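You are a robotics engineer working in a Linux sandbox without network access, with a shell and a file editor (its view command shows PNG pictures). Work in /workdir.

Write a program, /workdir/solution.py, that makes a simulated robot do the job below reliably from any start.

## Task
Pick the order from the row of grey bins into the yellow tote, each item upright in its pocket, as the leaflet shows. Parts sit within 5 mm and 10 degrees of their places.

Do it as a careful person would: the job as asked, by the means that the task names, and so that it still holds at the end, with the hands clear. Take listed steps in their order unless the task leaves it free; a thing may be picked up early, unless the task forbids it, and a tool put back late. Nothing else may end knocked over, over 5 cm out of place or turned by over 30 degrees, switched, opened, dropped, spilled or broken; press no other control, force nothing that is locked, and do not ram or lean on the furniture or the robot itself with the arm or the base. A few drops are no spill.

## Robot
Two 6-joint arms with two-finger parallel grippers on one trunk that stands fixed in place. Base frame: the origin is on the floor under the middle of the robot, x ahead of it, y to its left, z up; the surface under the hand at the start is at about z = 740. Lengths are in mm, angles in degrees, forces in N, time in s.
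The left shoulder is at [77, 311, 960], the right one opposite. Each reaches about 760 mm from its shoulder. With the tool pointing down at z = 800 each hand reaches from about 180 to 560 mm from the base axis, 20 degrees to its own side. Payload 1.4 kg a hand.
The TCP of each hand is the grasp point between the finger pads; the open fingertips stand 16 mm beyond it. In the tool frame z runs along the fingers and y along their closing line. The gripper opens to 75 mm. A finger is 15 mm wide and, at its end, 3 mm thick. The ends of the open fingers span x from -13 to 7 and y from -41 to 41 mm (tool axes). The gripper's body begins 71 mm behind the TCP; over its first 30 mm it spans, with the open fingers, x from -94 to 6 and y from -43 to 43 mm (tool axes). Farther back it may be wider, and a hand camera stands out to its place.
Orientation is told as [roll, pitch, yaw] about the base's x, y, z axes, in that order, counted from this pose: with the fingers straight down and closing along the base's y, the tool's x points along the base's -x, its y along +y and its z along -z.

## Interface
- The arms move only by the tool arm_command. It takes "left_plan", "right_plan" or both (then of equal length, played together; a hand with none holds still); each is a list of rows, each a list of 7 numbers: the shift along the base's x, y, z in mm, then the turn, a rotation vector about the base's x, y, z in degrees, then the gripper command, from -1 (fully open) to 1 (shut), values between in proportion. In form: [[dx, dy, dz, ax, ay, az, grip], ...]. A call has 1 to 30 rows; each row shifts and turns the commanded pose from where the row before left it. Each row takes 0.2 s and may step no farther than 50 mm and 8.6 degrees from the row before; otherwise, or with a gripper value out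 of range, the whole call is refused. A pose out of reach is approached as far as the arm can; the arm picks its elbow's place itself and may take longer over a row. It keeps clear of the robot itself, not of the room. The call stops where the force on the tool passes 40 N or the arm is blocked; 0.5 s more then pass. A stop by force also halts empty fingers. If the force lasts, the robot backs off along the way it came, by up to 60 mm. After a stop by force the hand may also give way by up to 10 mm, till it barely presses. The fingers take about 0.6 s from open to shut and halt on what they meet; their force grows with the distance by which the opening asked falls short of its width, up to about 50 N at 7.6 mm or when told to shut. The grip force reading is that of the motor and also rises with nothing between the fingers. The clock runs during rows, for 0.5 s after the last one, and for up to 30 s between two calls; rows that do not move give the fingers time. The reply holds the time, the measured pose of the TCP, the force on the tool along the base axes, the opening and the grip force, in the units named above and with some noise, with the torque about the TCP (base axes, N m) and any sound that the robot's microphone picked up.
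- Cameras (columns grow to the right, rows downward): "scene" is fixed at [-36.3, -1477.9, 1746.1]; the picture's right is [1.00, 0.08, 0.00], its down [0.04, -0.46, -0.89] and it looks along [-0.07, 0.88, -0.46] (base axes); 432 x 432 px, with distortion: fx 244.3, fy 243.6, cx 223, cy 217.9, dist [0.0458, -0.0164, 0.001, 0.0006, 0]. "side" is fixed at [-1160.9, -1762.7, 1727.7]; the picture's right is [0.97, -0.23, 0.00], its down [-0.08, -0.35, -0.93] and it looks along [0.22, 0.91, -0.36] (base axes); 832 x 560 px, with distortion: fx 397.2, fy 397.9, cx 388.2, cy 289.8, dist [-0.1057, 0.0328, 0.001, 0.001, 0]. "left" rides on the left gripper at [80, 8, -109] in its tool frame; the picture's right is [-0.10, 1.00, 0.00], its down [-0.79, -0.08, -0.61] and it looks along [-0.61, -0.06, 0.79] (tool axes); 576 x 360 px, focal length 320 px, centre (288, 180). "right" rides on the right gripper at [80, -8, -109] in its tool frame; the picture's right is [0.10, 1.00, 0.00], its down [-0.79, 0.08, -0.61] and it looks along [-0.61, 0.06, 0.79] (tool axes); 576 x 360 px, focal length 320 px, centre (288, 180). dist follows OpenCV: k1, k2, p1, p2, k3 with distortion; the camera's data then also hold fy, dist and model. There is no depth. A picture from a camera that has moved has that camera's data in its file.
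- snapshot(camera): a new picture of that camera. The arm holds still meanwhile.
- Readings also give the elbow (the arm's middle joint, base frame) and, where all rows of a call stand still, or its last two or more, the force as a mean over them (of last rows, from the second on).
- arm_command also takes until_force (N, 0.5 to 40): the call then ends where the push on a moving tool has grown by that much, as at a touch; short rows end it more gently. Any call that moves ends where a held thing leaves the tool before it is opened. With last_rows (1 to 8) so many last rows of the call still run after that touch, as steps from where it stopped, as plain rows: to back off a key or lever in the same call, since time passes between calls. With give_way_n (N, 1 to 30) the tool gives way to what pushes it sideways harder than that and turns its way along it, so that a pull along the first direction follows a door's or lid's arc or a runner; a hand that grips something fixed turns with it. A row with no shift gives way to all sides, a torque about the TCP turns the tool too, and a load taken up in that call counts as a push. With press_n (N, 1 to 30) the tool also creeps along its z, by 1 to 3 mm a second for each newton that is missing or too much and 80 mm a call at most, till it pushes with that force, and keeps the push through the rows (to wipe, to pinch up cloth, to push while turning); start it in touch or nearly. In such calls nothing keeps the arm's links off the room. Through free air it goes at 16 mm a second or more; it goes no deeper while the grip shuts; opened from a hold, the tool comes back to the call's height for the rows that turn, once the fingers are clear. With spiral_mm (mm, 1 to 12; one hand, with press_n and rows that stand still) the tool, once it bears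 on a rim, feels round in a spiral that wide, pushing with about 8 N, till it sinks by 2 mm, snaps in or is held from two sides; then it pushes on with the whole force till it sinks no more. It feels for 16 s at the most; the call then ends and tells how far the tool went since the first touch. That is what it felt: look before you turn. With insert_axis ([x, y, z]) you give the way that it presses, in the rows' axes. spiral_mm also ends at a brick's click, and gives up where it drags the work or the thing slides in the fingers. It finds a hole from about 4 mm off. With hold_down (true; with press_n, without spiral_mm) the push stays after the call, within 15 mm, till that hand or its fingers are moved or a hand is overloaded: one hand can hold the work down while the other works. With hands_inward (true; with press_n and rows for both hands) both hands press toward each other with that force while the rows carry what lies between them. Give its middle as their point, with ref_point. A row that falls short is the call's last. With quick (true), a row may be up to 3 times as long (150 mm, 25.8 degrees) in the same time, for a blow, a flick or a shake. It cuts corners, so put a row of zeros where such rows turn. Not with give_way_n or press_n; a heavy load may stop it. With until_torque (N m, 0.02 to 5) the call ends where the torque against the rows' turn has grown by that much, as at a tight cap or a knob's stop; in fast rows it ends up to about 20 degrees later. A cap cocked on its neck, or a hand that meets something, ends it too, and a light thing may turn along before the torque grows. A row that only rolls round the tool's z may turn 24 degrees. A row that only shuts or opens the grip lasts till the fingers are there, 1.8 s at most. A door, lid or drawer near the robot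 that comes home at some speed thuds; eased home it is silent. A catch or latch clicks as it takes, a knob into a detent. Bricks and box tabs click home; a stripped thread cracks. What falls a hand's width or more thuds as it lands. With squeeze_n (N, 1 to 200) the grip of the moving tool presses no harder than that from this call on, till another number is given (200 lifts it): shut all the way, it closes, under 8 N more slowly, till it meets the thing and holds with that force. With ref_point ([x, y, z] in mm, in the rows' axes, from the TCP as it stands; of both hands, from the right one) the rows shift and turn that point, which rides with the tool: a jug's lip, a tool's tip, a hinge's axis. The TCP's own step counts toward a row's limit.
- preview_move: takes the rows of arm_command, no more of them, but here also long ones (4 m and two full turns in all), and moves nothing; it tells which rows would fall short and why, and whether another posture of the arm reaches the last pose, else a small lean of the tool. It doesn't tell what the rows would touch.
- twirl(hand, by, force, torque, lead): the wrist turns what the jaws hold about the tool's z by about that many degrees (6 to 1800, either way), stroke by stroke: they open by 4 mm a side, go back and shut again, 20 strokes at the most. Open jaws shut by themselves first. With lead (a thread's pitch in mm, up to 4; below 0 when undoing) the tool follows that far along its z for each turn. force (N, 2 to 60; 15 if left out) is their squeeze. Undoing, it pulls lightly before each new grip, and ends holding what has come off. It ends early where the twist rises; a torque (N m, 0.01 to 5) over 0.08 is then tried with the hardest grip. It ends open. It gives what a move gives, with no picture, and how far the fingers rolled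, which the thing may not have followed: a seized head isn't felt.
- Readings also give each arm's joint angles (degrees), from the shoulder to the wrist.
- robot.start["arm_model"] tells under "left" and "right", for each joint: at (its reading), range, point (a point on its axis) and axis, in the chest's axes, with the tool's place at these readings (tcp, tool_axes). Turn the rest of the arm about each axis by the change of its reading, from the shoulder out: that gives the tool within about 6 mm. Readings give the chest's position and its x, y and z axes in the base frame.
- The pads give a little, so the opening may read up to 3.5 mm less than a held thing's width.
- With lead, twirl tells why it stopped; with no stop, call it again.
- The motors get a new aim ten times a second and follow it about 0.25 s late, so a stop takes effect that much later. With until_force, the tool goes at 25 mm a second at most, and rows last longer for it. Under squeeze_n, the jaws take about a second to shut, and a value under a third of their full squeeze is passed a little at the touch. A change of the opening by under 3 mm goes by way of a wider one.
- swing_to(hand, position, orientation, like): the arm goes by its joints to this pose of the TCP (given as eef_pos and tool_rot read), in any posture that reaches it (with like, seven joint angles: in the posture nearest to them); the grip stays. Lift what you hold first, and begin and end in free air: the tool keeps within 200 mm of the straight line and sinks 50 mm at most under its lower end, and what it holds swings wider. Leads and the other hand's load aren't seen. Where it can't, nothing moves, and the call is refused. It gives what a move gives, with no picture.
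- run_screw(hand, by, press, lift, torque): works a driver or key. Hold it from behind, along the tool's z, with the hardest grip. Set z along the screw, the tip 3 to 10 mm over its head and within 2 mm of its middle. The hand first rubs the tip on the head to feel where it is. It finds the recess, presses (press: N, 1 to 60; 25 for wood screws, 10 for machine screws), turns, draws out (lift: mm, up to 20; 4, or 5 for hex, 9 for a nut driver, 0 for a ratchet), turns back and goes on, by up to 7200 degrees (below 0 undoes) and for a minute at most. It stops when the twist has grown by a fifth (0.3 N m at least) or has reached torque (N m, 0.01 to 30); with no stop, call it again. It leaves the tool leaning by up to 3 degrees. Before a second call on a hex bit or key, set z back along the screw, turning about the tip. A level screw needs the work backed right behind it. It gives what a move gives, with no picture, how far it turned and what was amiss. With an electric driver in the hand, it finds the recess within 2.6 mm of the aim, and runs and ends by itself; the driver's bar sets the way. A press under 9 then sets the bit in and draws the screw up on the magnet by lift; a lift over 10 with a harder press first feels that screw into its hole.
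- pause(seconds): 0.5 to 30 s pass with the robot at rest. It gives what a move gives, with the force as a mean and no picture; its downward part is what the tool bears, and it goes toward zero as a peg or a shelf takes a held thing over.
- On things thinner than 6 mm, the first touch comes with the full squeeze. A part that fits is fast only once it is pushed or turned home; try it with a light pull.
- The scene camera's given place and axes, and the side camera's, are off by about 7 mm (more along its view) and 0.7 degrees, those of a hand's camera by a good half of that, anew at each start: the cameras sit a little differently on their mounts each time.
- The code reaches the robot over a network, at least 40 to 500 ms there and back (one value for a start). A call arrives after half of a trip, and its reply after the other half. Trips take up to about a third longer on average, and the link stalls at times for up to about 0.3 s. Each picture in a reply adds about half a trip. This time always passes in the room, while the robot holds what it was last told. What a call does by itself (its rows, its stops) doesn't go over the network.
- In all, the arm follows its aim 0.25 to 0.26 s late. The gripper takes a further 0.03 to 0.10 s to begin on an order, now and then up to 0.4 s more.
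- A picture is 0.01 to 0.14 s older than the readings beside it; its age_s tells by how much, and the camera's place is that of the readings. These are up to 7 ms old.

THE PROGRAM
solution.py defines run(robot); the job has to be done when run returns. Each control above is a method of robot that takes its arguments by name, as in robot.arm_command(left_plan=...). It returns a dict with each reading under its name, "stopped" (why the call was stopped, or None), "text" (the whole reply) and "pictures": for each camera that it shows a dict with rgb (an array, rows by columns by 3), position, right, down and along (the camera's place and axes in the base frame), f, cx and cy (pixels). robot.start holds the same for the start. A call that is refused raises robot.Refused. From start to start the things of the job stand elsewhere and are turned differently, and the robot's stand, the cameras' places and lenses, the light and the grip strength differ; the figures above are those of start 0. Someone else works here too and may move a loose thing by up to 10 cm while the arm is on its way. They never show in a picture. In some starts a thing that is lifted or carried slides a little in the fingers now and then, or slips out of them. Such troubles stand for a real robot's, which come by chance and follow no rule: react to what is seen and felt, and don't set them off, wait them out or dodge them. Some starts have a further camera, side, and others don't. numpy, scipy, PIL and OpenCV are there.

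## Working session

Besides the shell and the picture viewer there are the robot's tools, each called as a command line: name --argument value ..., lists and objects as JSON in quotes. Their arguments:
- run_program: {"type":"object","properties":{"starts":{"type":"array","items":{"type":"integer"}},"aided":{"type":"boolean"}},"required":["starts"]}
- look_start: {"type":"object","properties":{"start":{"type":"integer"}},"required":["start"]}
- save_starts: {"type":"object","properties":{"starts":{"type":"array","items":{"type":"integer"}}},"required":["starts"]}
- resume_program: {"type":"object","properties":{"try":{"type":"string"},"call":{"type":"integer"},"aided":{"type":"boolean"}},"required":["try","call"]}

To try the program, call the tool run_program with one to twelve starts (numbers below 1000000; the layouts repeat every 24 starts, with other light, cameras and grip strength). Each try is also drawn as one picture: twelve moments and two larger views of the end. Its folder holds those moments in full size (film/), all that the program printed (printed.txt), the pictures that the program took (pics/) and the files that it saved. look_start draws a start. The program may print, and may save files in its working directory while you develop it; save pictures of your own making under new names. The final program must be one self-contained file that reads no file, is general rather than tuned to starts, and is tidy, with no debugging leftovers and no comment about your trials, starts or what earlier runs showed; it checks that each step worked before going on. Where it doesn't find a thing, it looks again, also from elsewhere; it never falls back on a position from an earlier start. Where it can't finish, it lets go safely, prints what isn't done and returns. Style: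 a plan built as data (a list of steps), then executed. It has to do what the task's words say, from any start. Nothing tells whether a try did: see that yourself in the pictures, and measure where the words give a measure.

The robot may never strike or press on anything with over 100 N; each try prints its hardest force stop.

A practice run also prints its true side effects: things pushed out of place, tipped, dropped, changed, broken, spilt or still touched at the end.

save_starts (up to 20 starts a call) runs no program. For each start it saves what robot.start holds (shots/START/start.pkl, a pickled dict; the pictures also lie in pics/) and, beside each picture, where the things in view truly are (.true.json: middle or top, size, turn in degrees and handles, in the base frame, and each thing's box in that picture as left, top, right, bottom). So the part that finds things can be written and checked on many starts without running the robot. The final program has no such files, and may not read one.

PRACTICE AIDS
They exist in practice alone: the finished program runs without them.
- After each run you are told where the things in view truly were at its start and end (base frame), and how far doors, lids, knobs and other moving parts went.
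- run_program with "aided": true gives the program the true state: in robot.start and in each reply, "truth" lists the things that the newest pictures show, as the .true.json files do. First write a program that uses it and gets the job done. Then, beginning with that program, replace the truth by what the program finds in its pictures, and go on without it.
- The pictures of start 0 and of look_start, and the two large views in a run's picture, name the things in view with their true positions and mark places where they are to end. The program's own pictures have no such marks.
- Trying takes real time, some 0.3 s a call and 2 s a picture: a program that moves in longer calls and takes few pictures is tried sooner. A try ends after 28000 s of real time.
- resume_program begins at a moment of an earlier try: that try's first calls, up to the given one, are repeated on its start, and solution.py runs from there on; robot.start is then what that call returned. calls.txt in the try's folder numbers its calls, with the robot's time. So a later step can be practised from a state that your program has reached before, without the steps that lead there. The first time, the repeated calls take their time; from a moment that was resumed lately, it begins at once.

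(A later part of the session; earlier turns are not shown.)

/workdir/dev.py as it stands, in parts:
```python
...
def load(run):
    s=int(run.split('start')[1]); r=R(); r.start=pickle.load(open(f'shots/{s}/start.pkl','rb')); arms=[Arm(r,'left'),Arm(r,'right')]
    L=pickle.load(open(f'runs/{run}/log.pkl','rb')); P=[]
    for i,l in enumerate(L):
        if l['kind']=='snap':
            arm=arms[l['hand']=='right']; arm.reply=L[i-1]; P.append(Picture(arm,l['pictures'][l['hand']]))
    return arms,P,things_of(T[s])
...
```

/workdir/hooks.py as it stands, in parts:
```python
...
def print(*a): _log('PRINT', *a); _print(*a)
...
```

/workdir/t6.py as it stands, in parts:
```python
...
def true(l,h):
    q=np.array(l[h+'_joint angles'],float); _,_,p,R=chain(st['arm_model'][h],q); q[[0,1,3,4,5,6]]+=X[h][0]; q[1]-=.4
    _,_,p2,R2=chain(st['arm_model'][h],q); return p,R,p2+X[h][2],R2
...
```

```bash
cd /workdir && python3 - <<'EOF'
import json,glob
for s in (3,123):
    for f in sorted(glob.glob(f'shots/{s}/**/*.true.json',recursive=True)):
        d=json.load(open(f))
        for t in (d if isinstance(d,list) else d.get('things',d)):
            if isinstance(t,dict) and ('chalk' in t.get('name','') or 'fourth' in t.get('name','')):
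                print(s,f.split('/')[-1],t)
EOF
ls runs/033_start123/pics/*.png | tail -75 | xargs -n1 basename | tr '\n' ' '; echo;  ls runs/033_start114/pics/*.png | tail -90 | xargs -n1 basename | tr '\n' ' '
```

```text
3 000_left.true.json {'name': 'fourth pick bin', 'centre': [384.0, -192.0, 772.0], 'size': [194.0, 144.0, 65.0], 'yaw': -94.0, 'tilt': 0, 'foot_top_z': [740.0, 805.0], 'box': [0, 156, 9, 174]}
3 000_left.true.json {'name': 'chalk box', 'centre': [414.0, -238.0, 786.0], 'size': [50.0, 26.0, 84.0], 'yaw': -90.0, 'tilt': 0, 'foot_top_z': [744.0, 828.0]}
3 000_right.true.json {'name': 'fourth pick bin', 'centre': [384.0, -192.0, 772.0], 'size': [194.0, 144.0, 65.0], 'yaw': -94.0, 'tilt': 0, 'foot_top_z': [740.0, 805.0], 'box': [0, 54, 215, 225]}
3 000_right.true.json {'name': 'chalk box', 'centre': [414.0, -238.0, 786.0], 'size': [50.0, 26.0, 84.0], 'yaw': -90.0, 'tilt': 0, 'foot_top_z': [744.0, 828.0], 'box': [22, 143, 115, 208]}
3 000_scene.true.json {'name': 'fourth pick bin', 'centre': [384.0, -192.0, 772.0], 'size': [194.0, 144.0, 65.0], 'yaw': -94.0, 'tilt': 0, 'foot_top_z': [740.0, 805.0], 'box': [106, 55, 119, 61]}
3 000_scene.true.json {'name': 'chalk box', 'centre': [414.0, -238.0, 786.0], 'size': [50.0, 26.0, 84.0], 'yaw': -90.0, 'tilt': 0, 'foot_top_z': [744.0, 828.0]}
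3 000_side.true.json {'name': 'fourth pick bin', 'centre': [384.0, -192.0, 772.0], 'size': [194.0, 144.0, 65.0], 'yaw': -94.0, 'tilt': 0, 'foot_top_z': [740.0, 805.0]}
3 000_side.true.json {'name': 'chalk box', 'centre': [414.0, -238.0, 786.0], 'size': [50.0, 26.0, 84.0], 'yaw': -90.0, 'tilt': 0, 'foot_top_z': [744.0, 828.0]}
123 000_left.true.json {'name': 'fourth pick bin', 'centre': [384.0, -192.0, 772.0], 'size': [194.0, 144.0, 65.0], 'yaw': -94.0, 'tilt': 0, 'foot_top_z': [740.0, 805.0], 'box': [0, 18, 54, 161]}
123 000_right.true.json {'name': 'fourth pick bin', 'centre': [384.0, -192.0, 772.0], 'size': [194.0, 144.0, 65.0], 'yaw': -94.0, 'tilt': 0, 'foot_top_z': [740.0, 805.0], 'box': [26, 57, 263, 226]}
123 000_scene.true.json {'name': 'fourth pick bin', 'centre': [384.0, -192.0, 772.0], 'size': [194.0, 144.0, 65.0], 'yaw': -94.0, 'tilt': 0, 'foot_top_z': [740.0, 805.0]}
123 000_side.true.json {'name': 'fourth pick bin', 'centre': [384.0, -192.0, 772.0], 'size': [194.0, 144.0, 65.0], 'yaw': -94.0, 'tilt': 0, 'foot_top_z': [740.0, 805.0], 'box': [127, 235, 148, 246]}
330_left.png 332_left.png 333_left.png 337_left.png 338_left.png 343_left.png 344_left.png 346_left.png 347_left.png 359_left.png 360_left.png 363_right.png 364_right.png 368_left.png 369_left.png 378_left.png 379_left.png 381_left.png 382_left.png 384_left.png 385_left.png 387_left.png 388_left.png 390_left.png 391_left.png 393_left.png 394_left.png 398_right.png 399_right.png 401_right.png 402_right.png 404_right.png 405_right.png 407_right.png 408_right.png 410_right.png 411_right.png 413_right.png 414_right.png 415_right.png 418_left.png 419_left.png 423_right.png 424_right.png 426_right.png 427_right.png 429_right.png 430_right.png 433_right.png 434_right.png 444_right.png 445_right.png 447_right.png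 448_right.png 454_right.png 455_right.png 460_left.png 461_left.png 470_left.png 471_left.png 473_left.png 474_left.png 483_left.png 484_left.png 485_left.png 488_right.png 489_right.png 492_right.png 493_right.png 500_right.png 501_right.png 504_right.png 505_right.png 516_right.png 517_right.png 
251_right.png 253_right.png 254_right.png 262_right.png 263_right.png 266_right.png 267_right.png 270_right.png 271_right.png 277_right.png 278_right.png 281_right.png 282_right.png 294_right.png 295_right.png 297_right.png 298_right.png 302_left.png 303_left.png 316_left.png 317_left.png 319_left.png 320_left.png 322_left.png 323_left.png 325_left.png 326_left.png 334_left.png 335_left.png 338_right.png 339_right.png 342_right.png 343_right.png 352_left.png 353_left.png 355_left.png 356_left.png 358_left.png 359_left.png 361_left.png 362_left.png 364_left.png 365_left.png 367_left.png 368_left.png 371_right.png 372_right.png 374_right.png 375_right.png 377_right.png 378_right.png 381_right.png 382_right.png 384_right.png 385_right.png 387_right.png 388_right.png 390_right.png 391_right.png 393_right.png 394_right.png 397_right.png 398_right.png 409_right.png 410_right.png 412_right.png 413_right.png 425_right.png 426_right.png 428_right.png 429_right.png 432_right.png 433_right.png 442_right.png 443_right.png 446_right.png 447_right.png 455_right.png 456_right.png 458_right.png 459_right.png 462_right.png 463_right.png 471_right.png 472_right.png 473_right.png 475_right.png 476_right.png 487_right.png 488_right.png 
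```

```bash
cd /workdir && cat > strip.py <<'EOF'
import sys, cv2, numpy as np, glob
d,out=sys.argv[1],sys.argv[2]
tiles=[]
for n in sys.argv[3:]:
    p=glob.glob(f'{d}/pics/{int(n):03d}_*.png')[0]
    im=cv2.imread(p)[::-1,::-1].copy()
    im=cv2.resize(cv2.convertScaleAbs(im,alpha=1.35),(480,300),interpolation=cv2.INTER_AREA)
    cv2.putText(im,p.split('/')[-1],(5,20),0,0.6,(0,0,255),2); tiles.append(im)
while len(tiles)%3: tiles.append(np.zeros_like(tiles[0]))
cv2.imwrite(out,np.vstack([np.hstack(tiles[i:i+3]) for i in range(0,len(tiles),3)]))
EOF
python3 strip.py runs/033_start123 /tmp/s123.png 364 394 399 402 405 408 411 424 427 430 434 455; python3 strip.py runs/033_start114 /tmp/s114.png 335 339 343 353 371 378 382 385 391 394 398 410
```

```text
(no output)
```

View /tmp/s123.png

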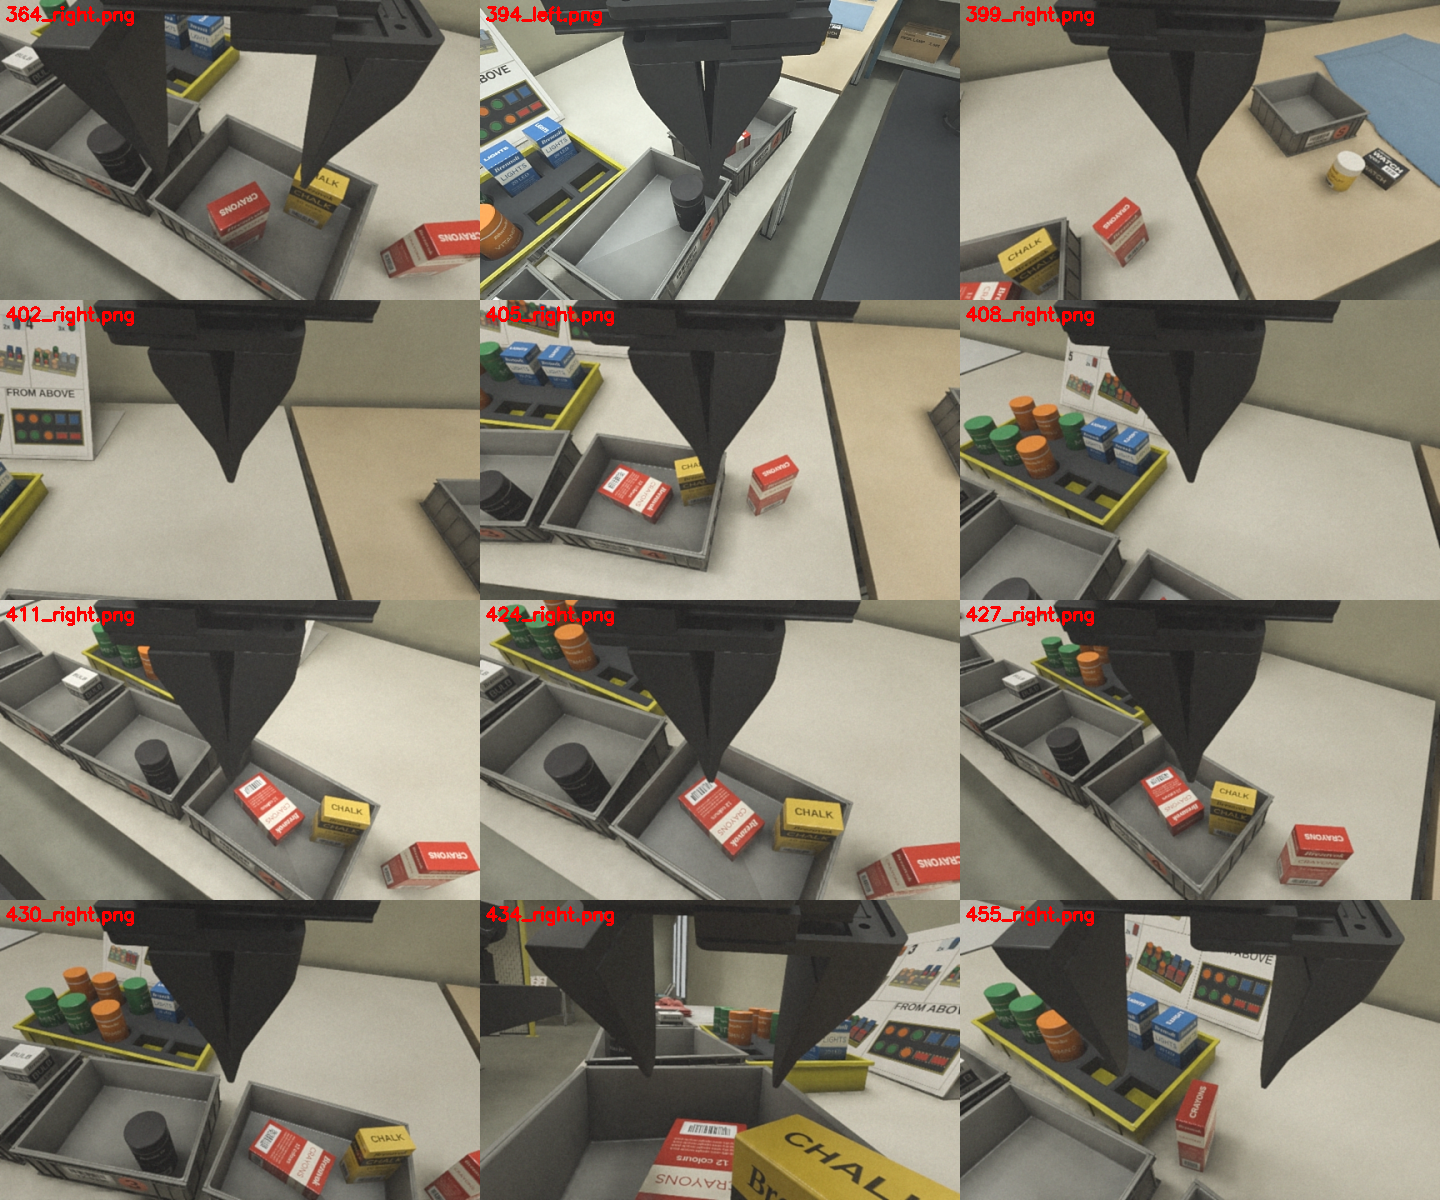

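View /tmp/s114.png

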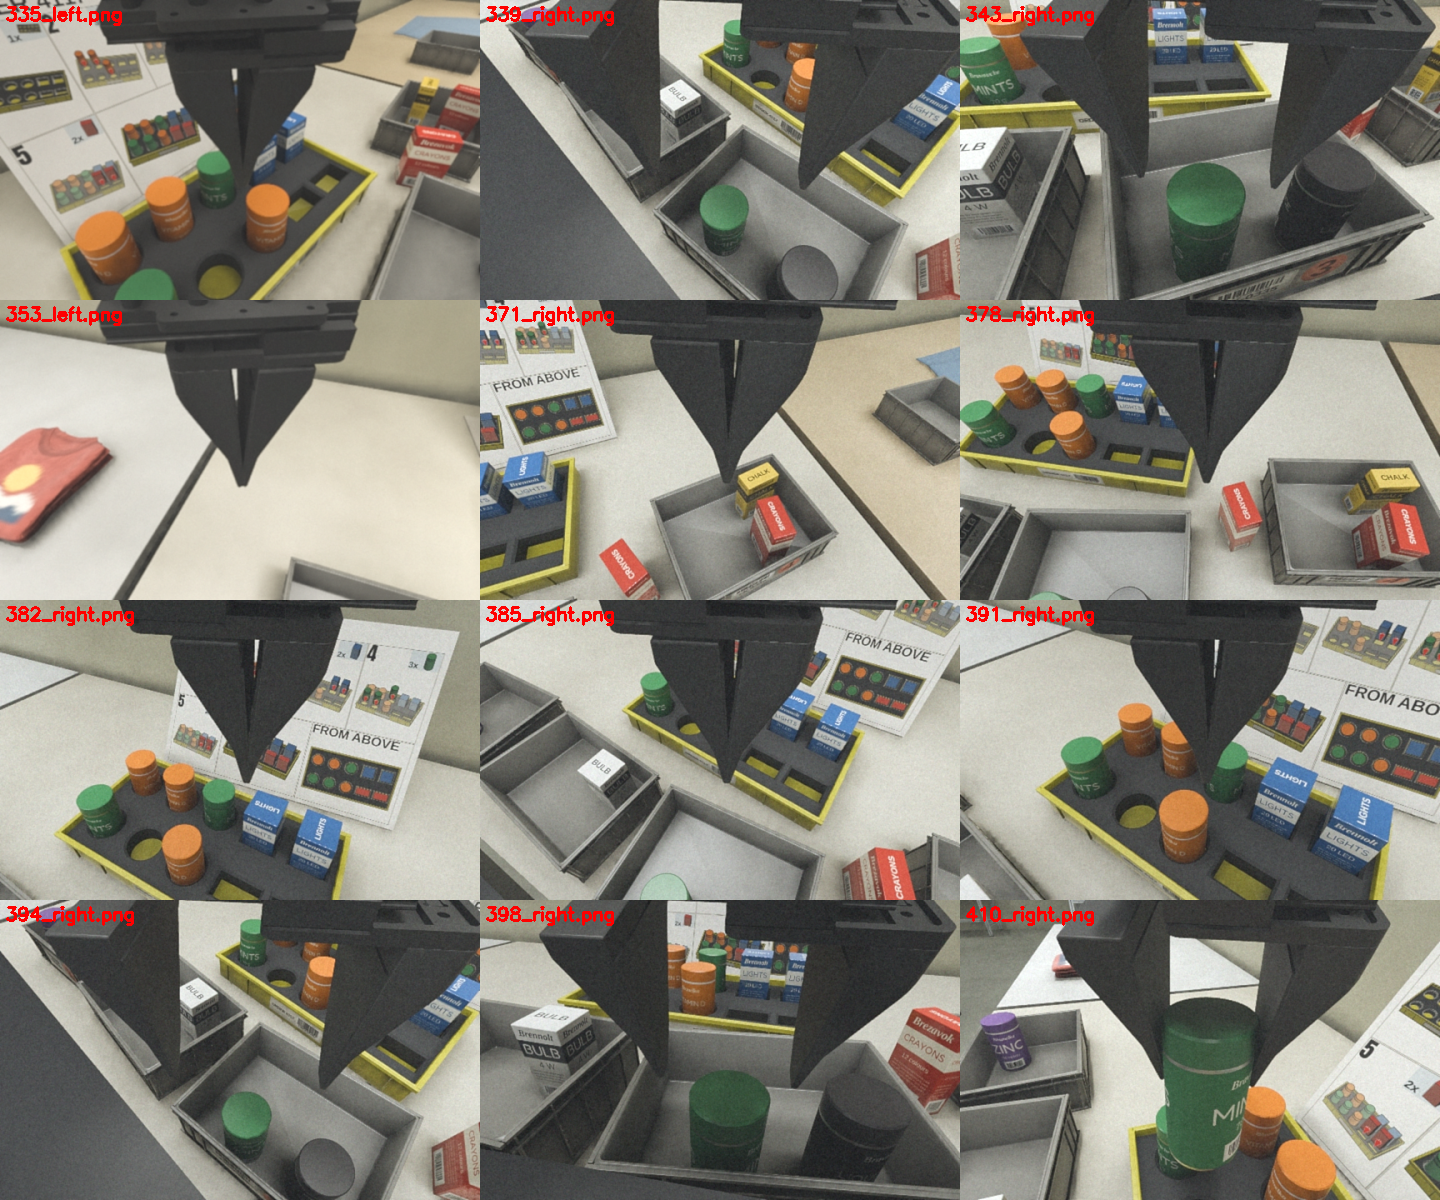

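```bash
cd /workdir && python3 strip.py runs/033_start123 /tmp/s123b.png 433 445 448 461 471 474 484 489 493 501 505 517; sed -n '380,410p' runs/033_start123/calls.txt | tr '\n' ';'; sed -n '330,470p' solution.py
```

```text
380 586.7 s snapshot;381 586.9 s snapshot;382 588.6 s arm_command;383 588.7 s snapshot;384 588.9 s snapshot;385 591.0 s arm_command;386 591.1 s snapshot;387 591.3 s snapshot;388 597.0 s arm_command;389 598.4 s arm_command;390 598.5 s snapshot;391 598.7 s snapshot;392 599.8 s arm_command;393 603.1 s arm_command;394 604.1 s arm_command;395 605.2 s arm_command;396 606.2 s arm_command;397 608.0 s arm_command;398 609.8 s arm_command;399 616.5 s arm_command;400 616.6 s snapshot;401 616.8 s snapshot;402 622.0 s arm_command;403 622.1 s snapshot;404 622.3 s snapshot;405 623.7 s arm_command;406 625.2 s arm_command;407 627.0 s arm_command;408 631.1 s arm_command;409 636.3 s arm_command;410 636.4 s snapshot;        return self.reply[f"{self.name}_{name}"]

    def read_pose(self):
        roll, pitch, yaw = self.reading("tool_rot")
        return (shift(*self.reading("eef_pos")) @ turn(2, yaw) @ turn(1, pitch) @ turn(0, roll)
                @ turn(1, 180.0))

    def read_joints(self, read_pose):
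        return inverse_kinematics(inverse(self.base) @ read_pose)

    @staticmethod
    def joint_errors(q, flaws):
        errors = flaws[OFFSETS] + np.zeros_like(q)
        errors[..., 1:5] += flaws[SAG] * gravity_torques(q)
        return errors

    def foot(self, flaws):
        """Where an arm with these flaws seems to be mounted."""
        q, tilt = ADJUSTED_AT * (-self.side, 1, 1, 1, 1, 1), nudge(flaws[FOOT])
        read, true = forward_kinematics(np.array([q, q + self.joint_errors(q, flaws)]))
        return self.base @ shift(*(read - tilt @ true + tilt)[:3, 3]) @ tilt

    def tool_at(self, q, flaws=None):
        flaws = self.flaws if flaws is None else flaws
        return self.foot(flaws) @ forward_kinematics(q + self.joint_errors(q, flaws))

    def camera_at(self, q, flaws=None):
        flaws = self.flaws if flaws is None else flaws
        return self.tool_at(q, flaws) @ self.mount @ nudge(flaws[MOUNT])

    def joints_for(self, pose):
        """What the joints have to read for the tool to be at this pose."""
        true = inverse_kinematics(inverse(self.foot(self.flaws)) @ pose)
        return true - self.joint_errors(true - self.flaws[OFFSETS], self.flaws)

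    def elbow_room(self, pose, q):
        """How much straighter the elbow may get, both as it reads and as it truly is."""
        return np.minimum(q[..., 2], inverse_kinematics(inverse(self.base) @ pose)[..., 2]) - JOINT_LOW[2]

    def joint_room(self, pose):
        """How far the joints are from their limits at this pose; below 0 it is out of reach."""
        q = self.joints_for(pose)
        return np.minimum(np.minimum(q - JOINT_LOW, JOINT_HIGH - q).min(-1), self.elbow_room(pose, q))

    def body_room(self, poses):
        """How much closer the robot would let the hand come to its own body."""
        reads = self.base @ forward_kinematics(self.joints_for(poses))
        points = carry(reads, np.array([(88, 9 * self.side, -120), (-4, 58, -61), (-4, -58, -61), (0, 0, 10)]))
        parts = (STAND, Thing(ARM_FOOT, at_height(self.base, 0.0)))
        return np.min([solid_distance(part, points) for part in parts], (0, -1)) - self.keep_out

    def bearing(self, xy):
        """The heading and the distance of a place, from the first joint's axis."""
        x, y = np.moveaxis(xy - self.base[:2, 3], -1, 0)
        return np.degrees(np.arctan2(y, x)), np.hypot(x, y)

    def polar_pose(self, heading, distance, z, lean, twist=0.0):
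        x, y = (self.base @ turn(2, heading) @ shift(distance))[:2, 3]
        return tool_pose(x, y, z, heading + twist, lean)

    @property
    def pose(self):
        return self.tool_at(self.read_joints(self.read_pose()))

    @property
    def grip(self):
        return 1 - 2 * self.opening / FULL_OPENING

    def reachable(self, poses):
        """The poses, each leaned outward as little as it takes to be within reach.

        They lean about the foot of the load, which so keeps to its way.
        """
        pivots = (poses @ inverse(self.load.hold) if self.load else poses)[:, None, :3, 3]
        frames = standing(*np.moveaxis(pivots, -1, 0), self.bearing(pivots[..., :2])[0])
        leaned = frames @ turn(1, -np.arange(0.0, 30.0, 0.5)) @ inverse(frames) @ poses[:, None]
        q = self.joints_for(leaned)
        room = np.minimum(self.elbow_room(leaned, q), JOINT_HIGH[3] - q[..., 3])
        margins = np.interp(poses[:, None, 2, 3], (CARRY_HEIGHT - 70, CARRY_HEIGHT - 10), (0.5, 7.0))
        return leaned[np.arange(len(poses)), np.minimum(room, margins).argmax(1)]

    def path_through(self, poses):
        reads = self.base @ forward_kinematics(self.joints_for(self.reachable(poses)))
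        reads[0] = self.read_pose()
        return reads

    def line(self, goal):
        start = self.pose
        turned = Rotation.from_matrix(start[:3, :3].T @ goal[:3, :3]).as_rotvec()
        poses = shift(*np.outer(goal[:3, 3] - start[:3, 3], SHARES)) @ start
        poses[:, :3, :3] = start[:3, :3] @ Rotation.from_rotvec(np.outer(SHARES, turned)).as_matrix()
        return self.path_through(poses)

    def arc(self, goal):
        """A path by the joints, which never sinks below the straight line."""
        start, end = self.read_joints(self.read_pose()), self.joints_for(self.reachable(goal[None])[0])
        poses = self.tool_at(start + np.outer(SHARES, end - start))
        heights = poses[:, 2, 3]
        poses[:, 2, 3] = np.maximum(heights, heights[0] + SHARES * (heights[-1] - heights[0]))
        return self.path_through(poses)

    def follow(self, path, **options):
        stopped = play([self], [path], **options)
        if "the robot's body" in self.reply["text"]:
            self.keep_out += 4.0
        if self.load and self.reading("width") < 0.5 * self.load.width:
            self.load, dropped = None, self.load
            raise Failure(f"the {dropped.thing.kind.name} slipped out of the fingers")
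        return stopped

    def go(self, path):
        stopped = self.follow(path)
        if stopped or apart(self.read_pose(), path[-1]) > 35:
            raise Failure(f"the {self.name} arm did not arrive ({stopped or 'it fell short'})")

    def feel_to(self, goal):
        """Go straight to a pose, slowly and no farther than a touch; gives the distance left.

        The joints' friction can feel like a touch, so a stop is tried with a firmer push.
        """
        for touch in TOUCHES:
            if not self.follow(self.line(goal), until_force=touch) or apart(self.pose, goal) < 3.0:
                break
        return apart(self.pose, goal)

    def settle(self, goal, within=0.8):
        """Go straight to a pose, and make up for what the soft joints stay behind."""
        for _ in range(4):
            miss = six_of(inverse(goal) @ self.pose)
            if np.linalg.norm(miss[:3]) < within and np.linalg.norm(miss[3:]) < within / 2:
                return
            self.go(self.line(goal))

    def rise(self):
        """Straight up; an arm that has been pressing on something stays low at the first go."""
        for _ in range(2):
            if self.pose[2, 3] < CARRY_HEIGHT - 15:
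                self.go(self.line(at_height(self.pose, CARRY_HEIGHT)))

    def travel(self, goal):
        """Up, across and down to a pose."""
```

View /tmp/s123b.png

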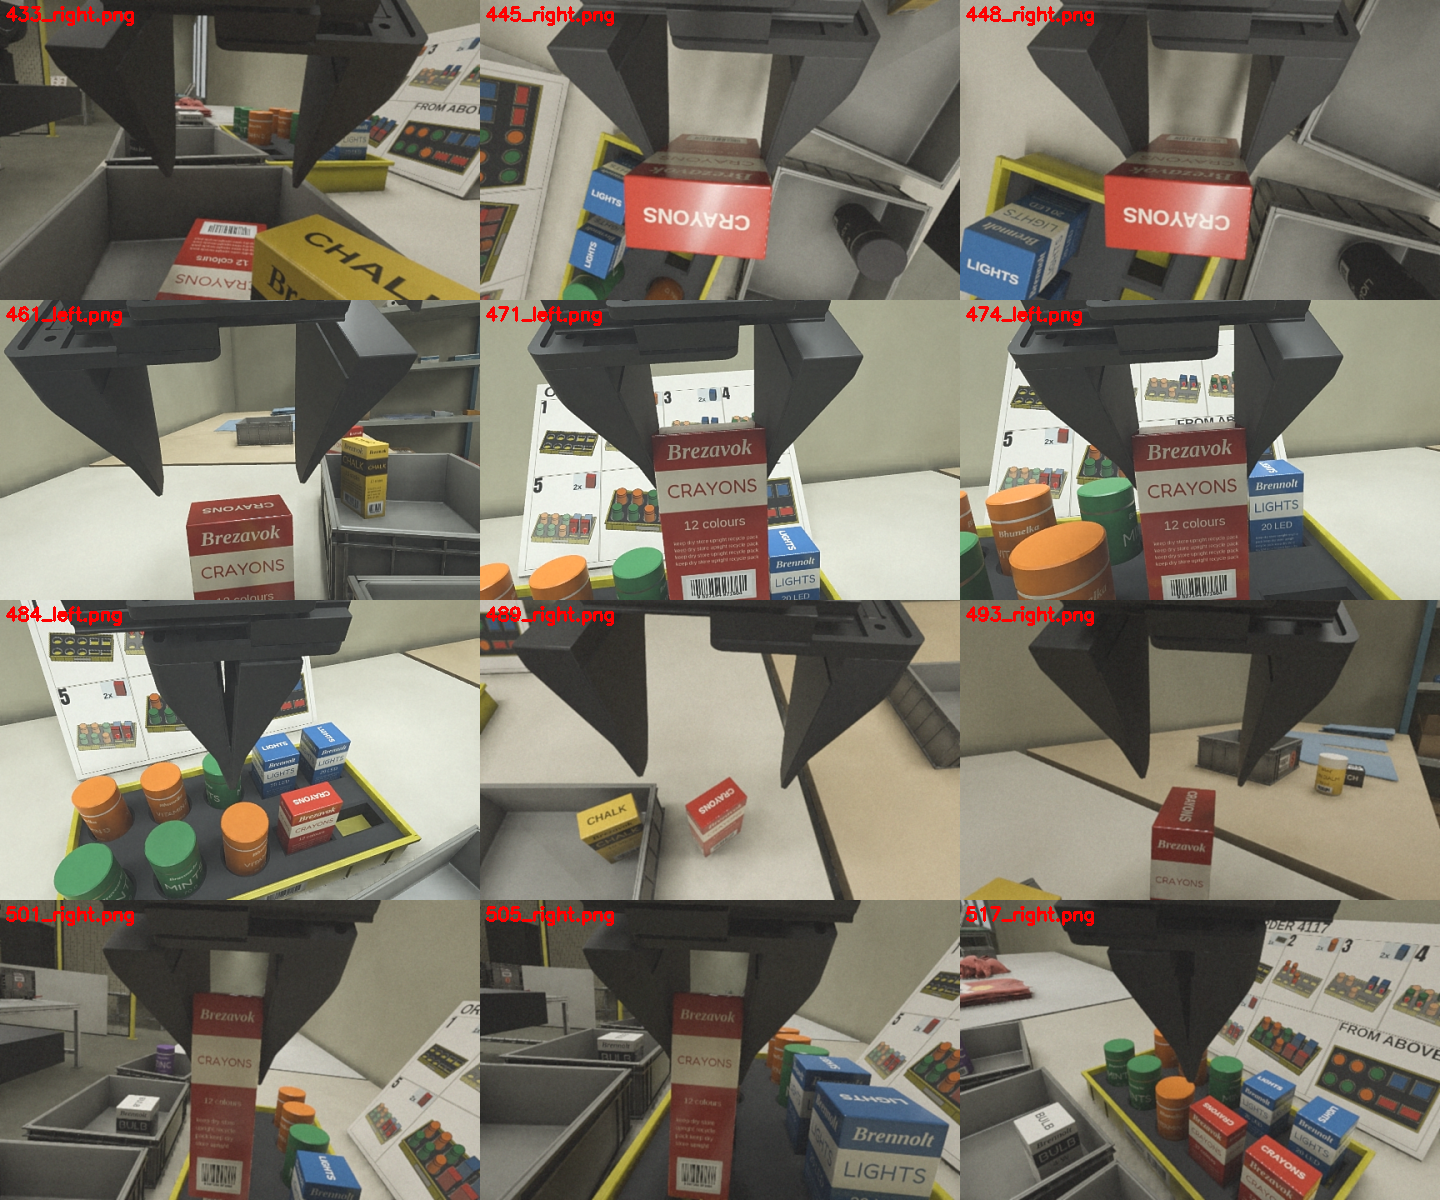

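```bash
cd /workdir && python3 - <<'EOF'
import cv2, json, glob, numpy as np
tiles=[]
for n in (364,399,405,411,424,430,489):
    p=glob.glob(f'runs/033_start123/pics/{n:03d}_*.png')[0]
    c=json.load(open(p[:-4]+'.json')); im=cv2.imread(p)
    R=np.array([c['right'],c['down'],c['along']]); o=np.array(c['position'])
    X,Y=np.meshgrid(np.arange(500,280,-0.5),np.arange(-100,-340,-0.5),indexing='ij')
    P=(np.stack([X,Y,np.full_like(X,828.)],-1)-o)@R.T
    u=c['f']*P[...,0]/P[...,2]+c['cx']; v=c['f']*P[...,1]/P[...,2]+c['cy']
    t=cv2.convertScaleAbs(cv2.remap(im,u.astype('f4'),v.astype('f4'),1),alpha=1.4)
    cv2.putText(t,str(n),(5,25),0,0.9,(0,0,255),2); tiles.append(t)
tiles.append(np.zeros_like(tiles[0]))
cv2.imwrite('/tmp/chalk.png',np.vstack([np.hstack(tiles[:4]),np.hstack(tiles[4:])]))
EOF
```

```text
(no output)
```

View /tmp/chalk.png

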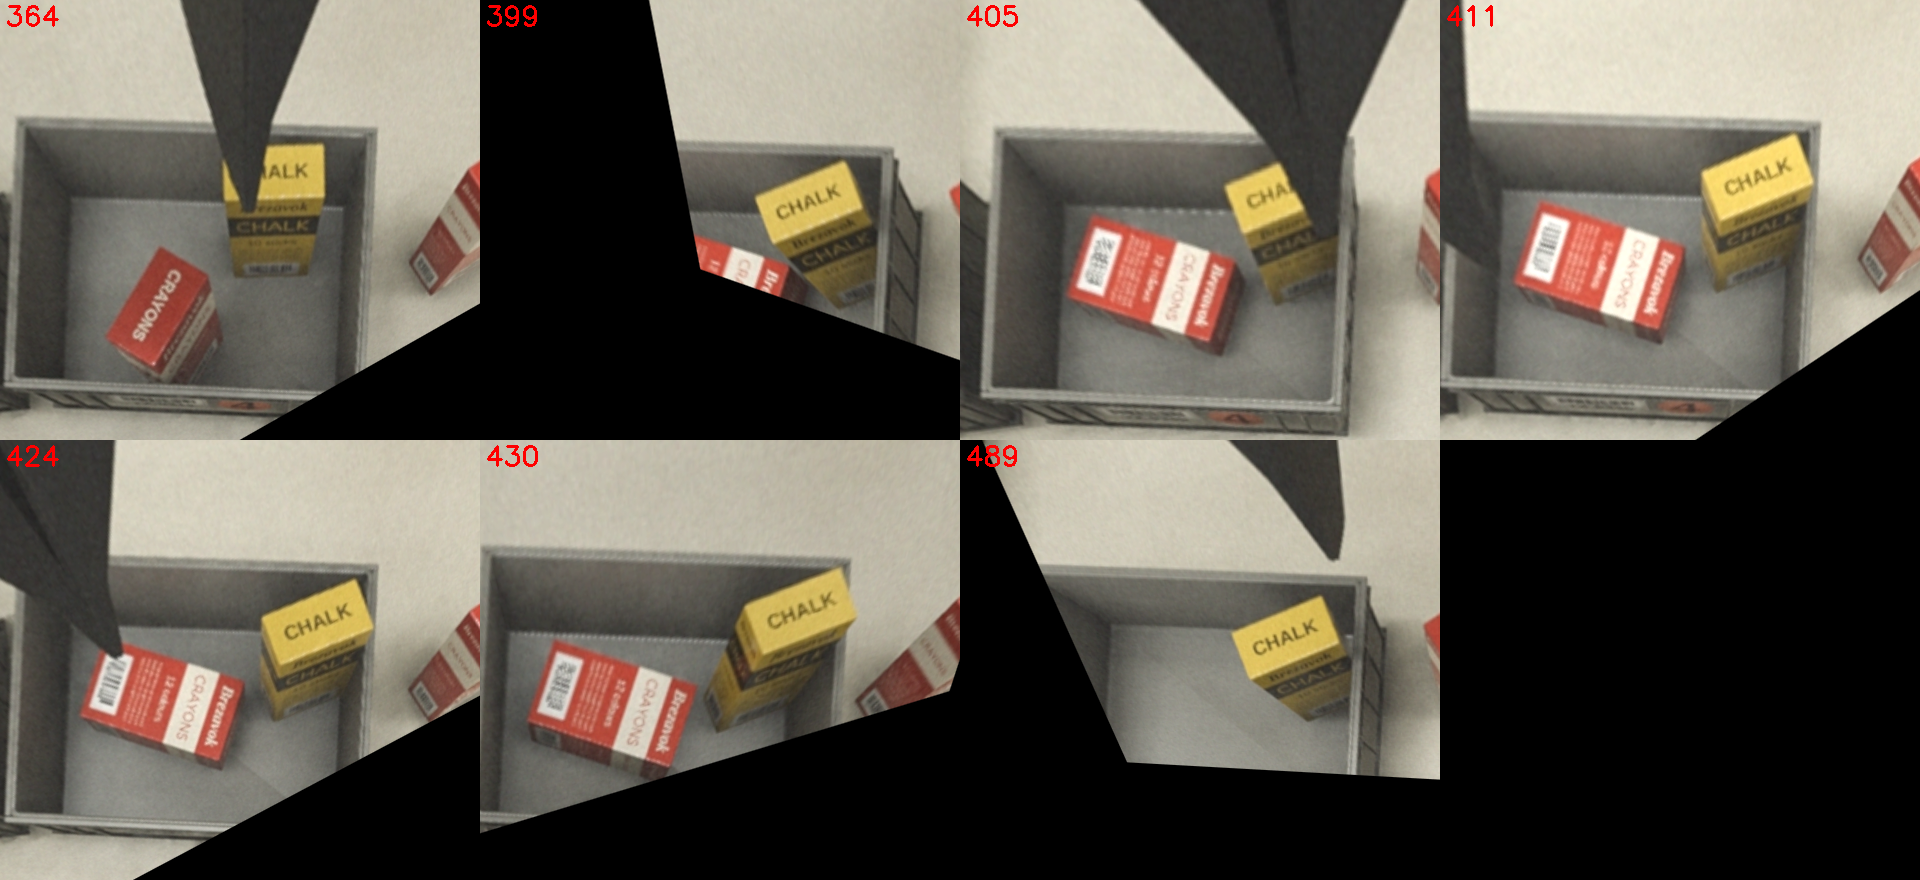

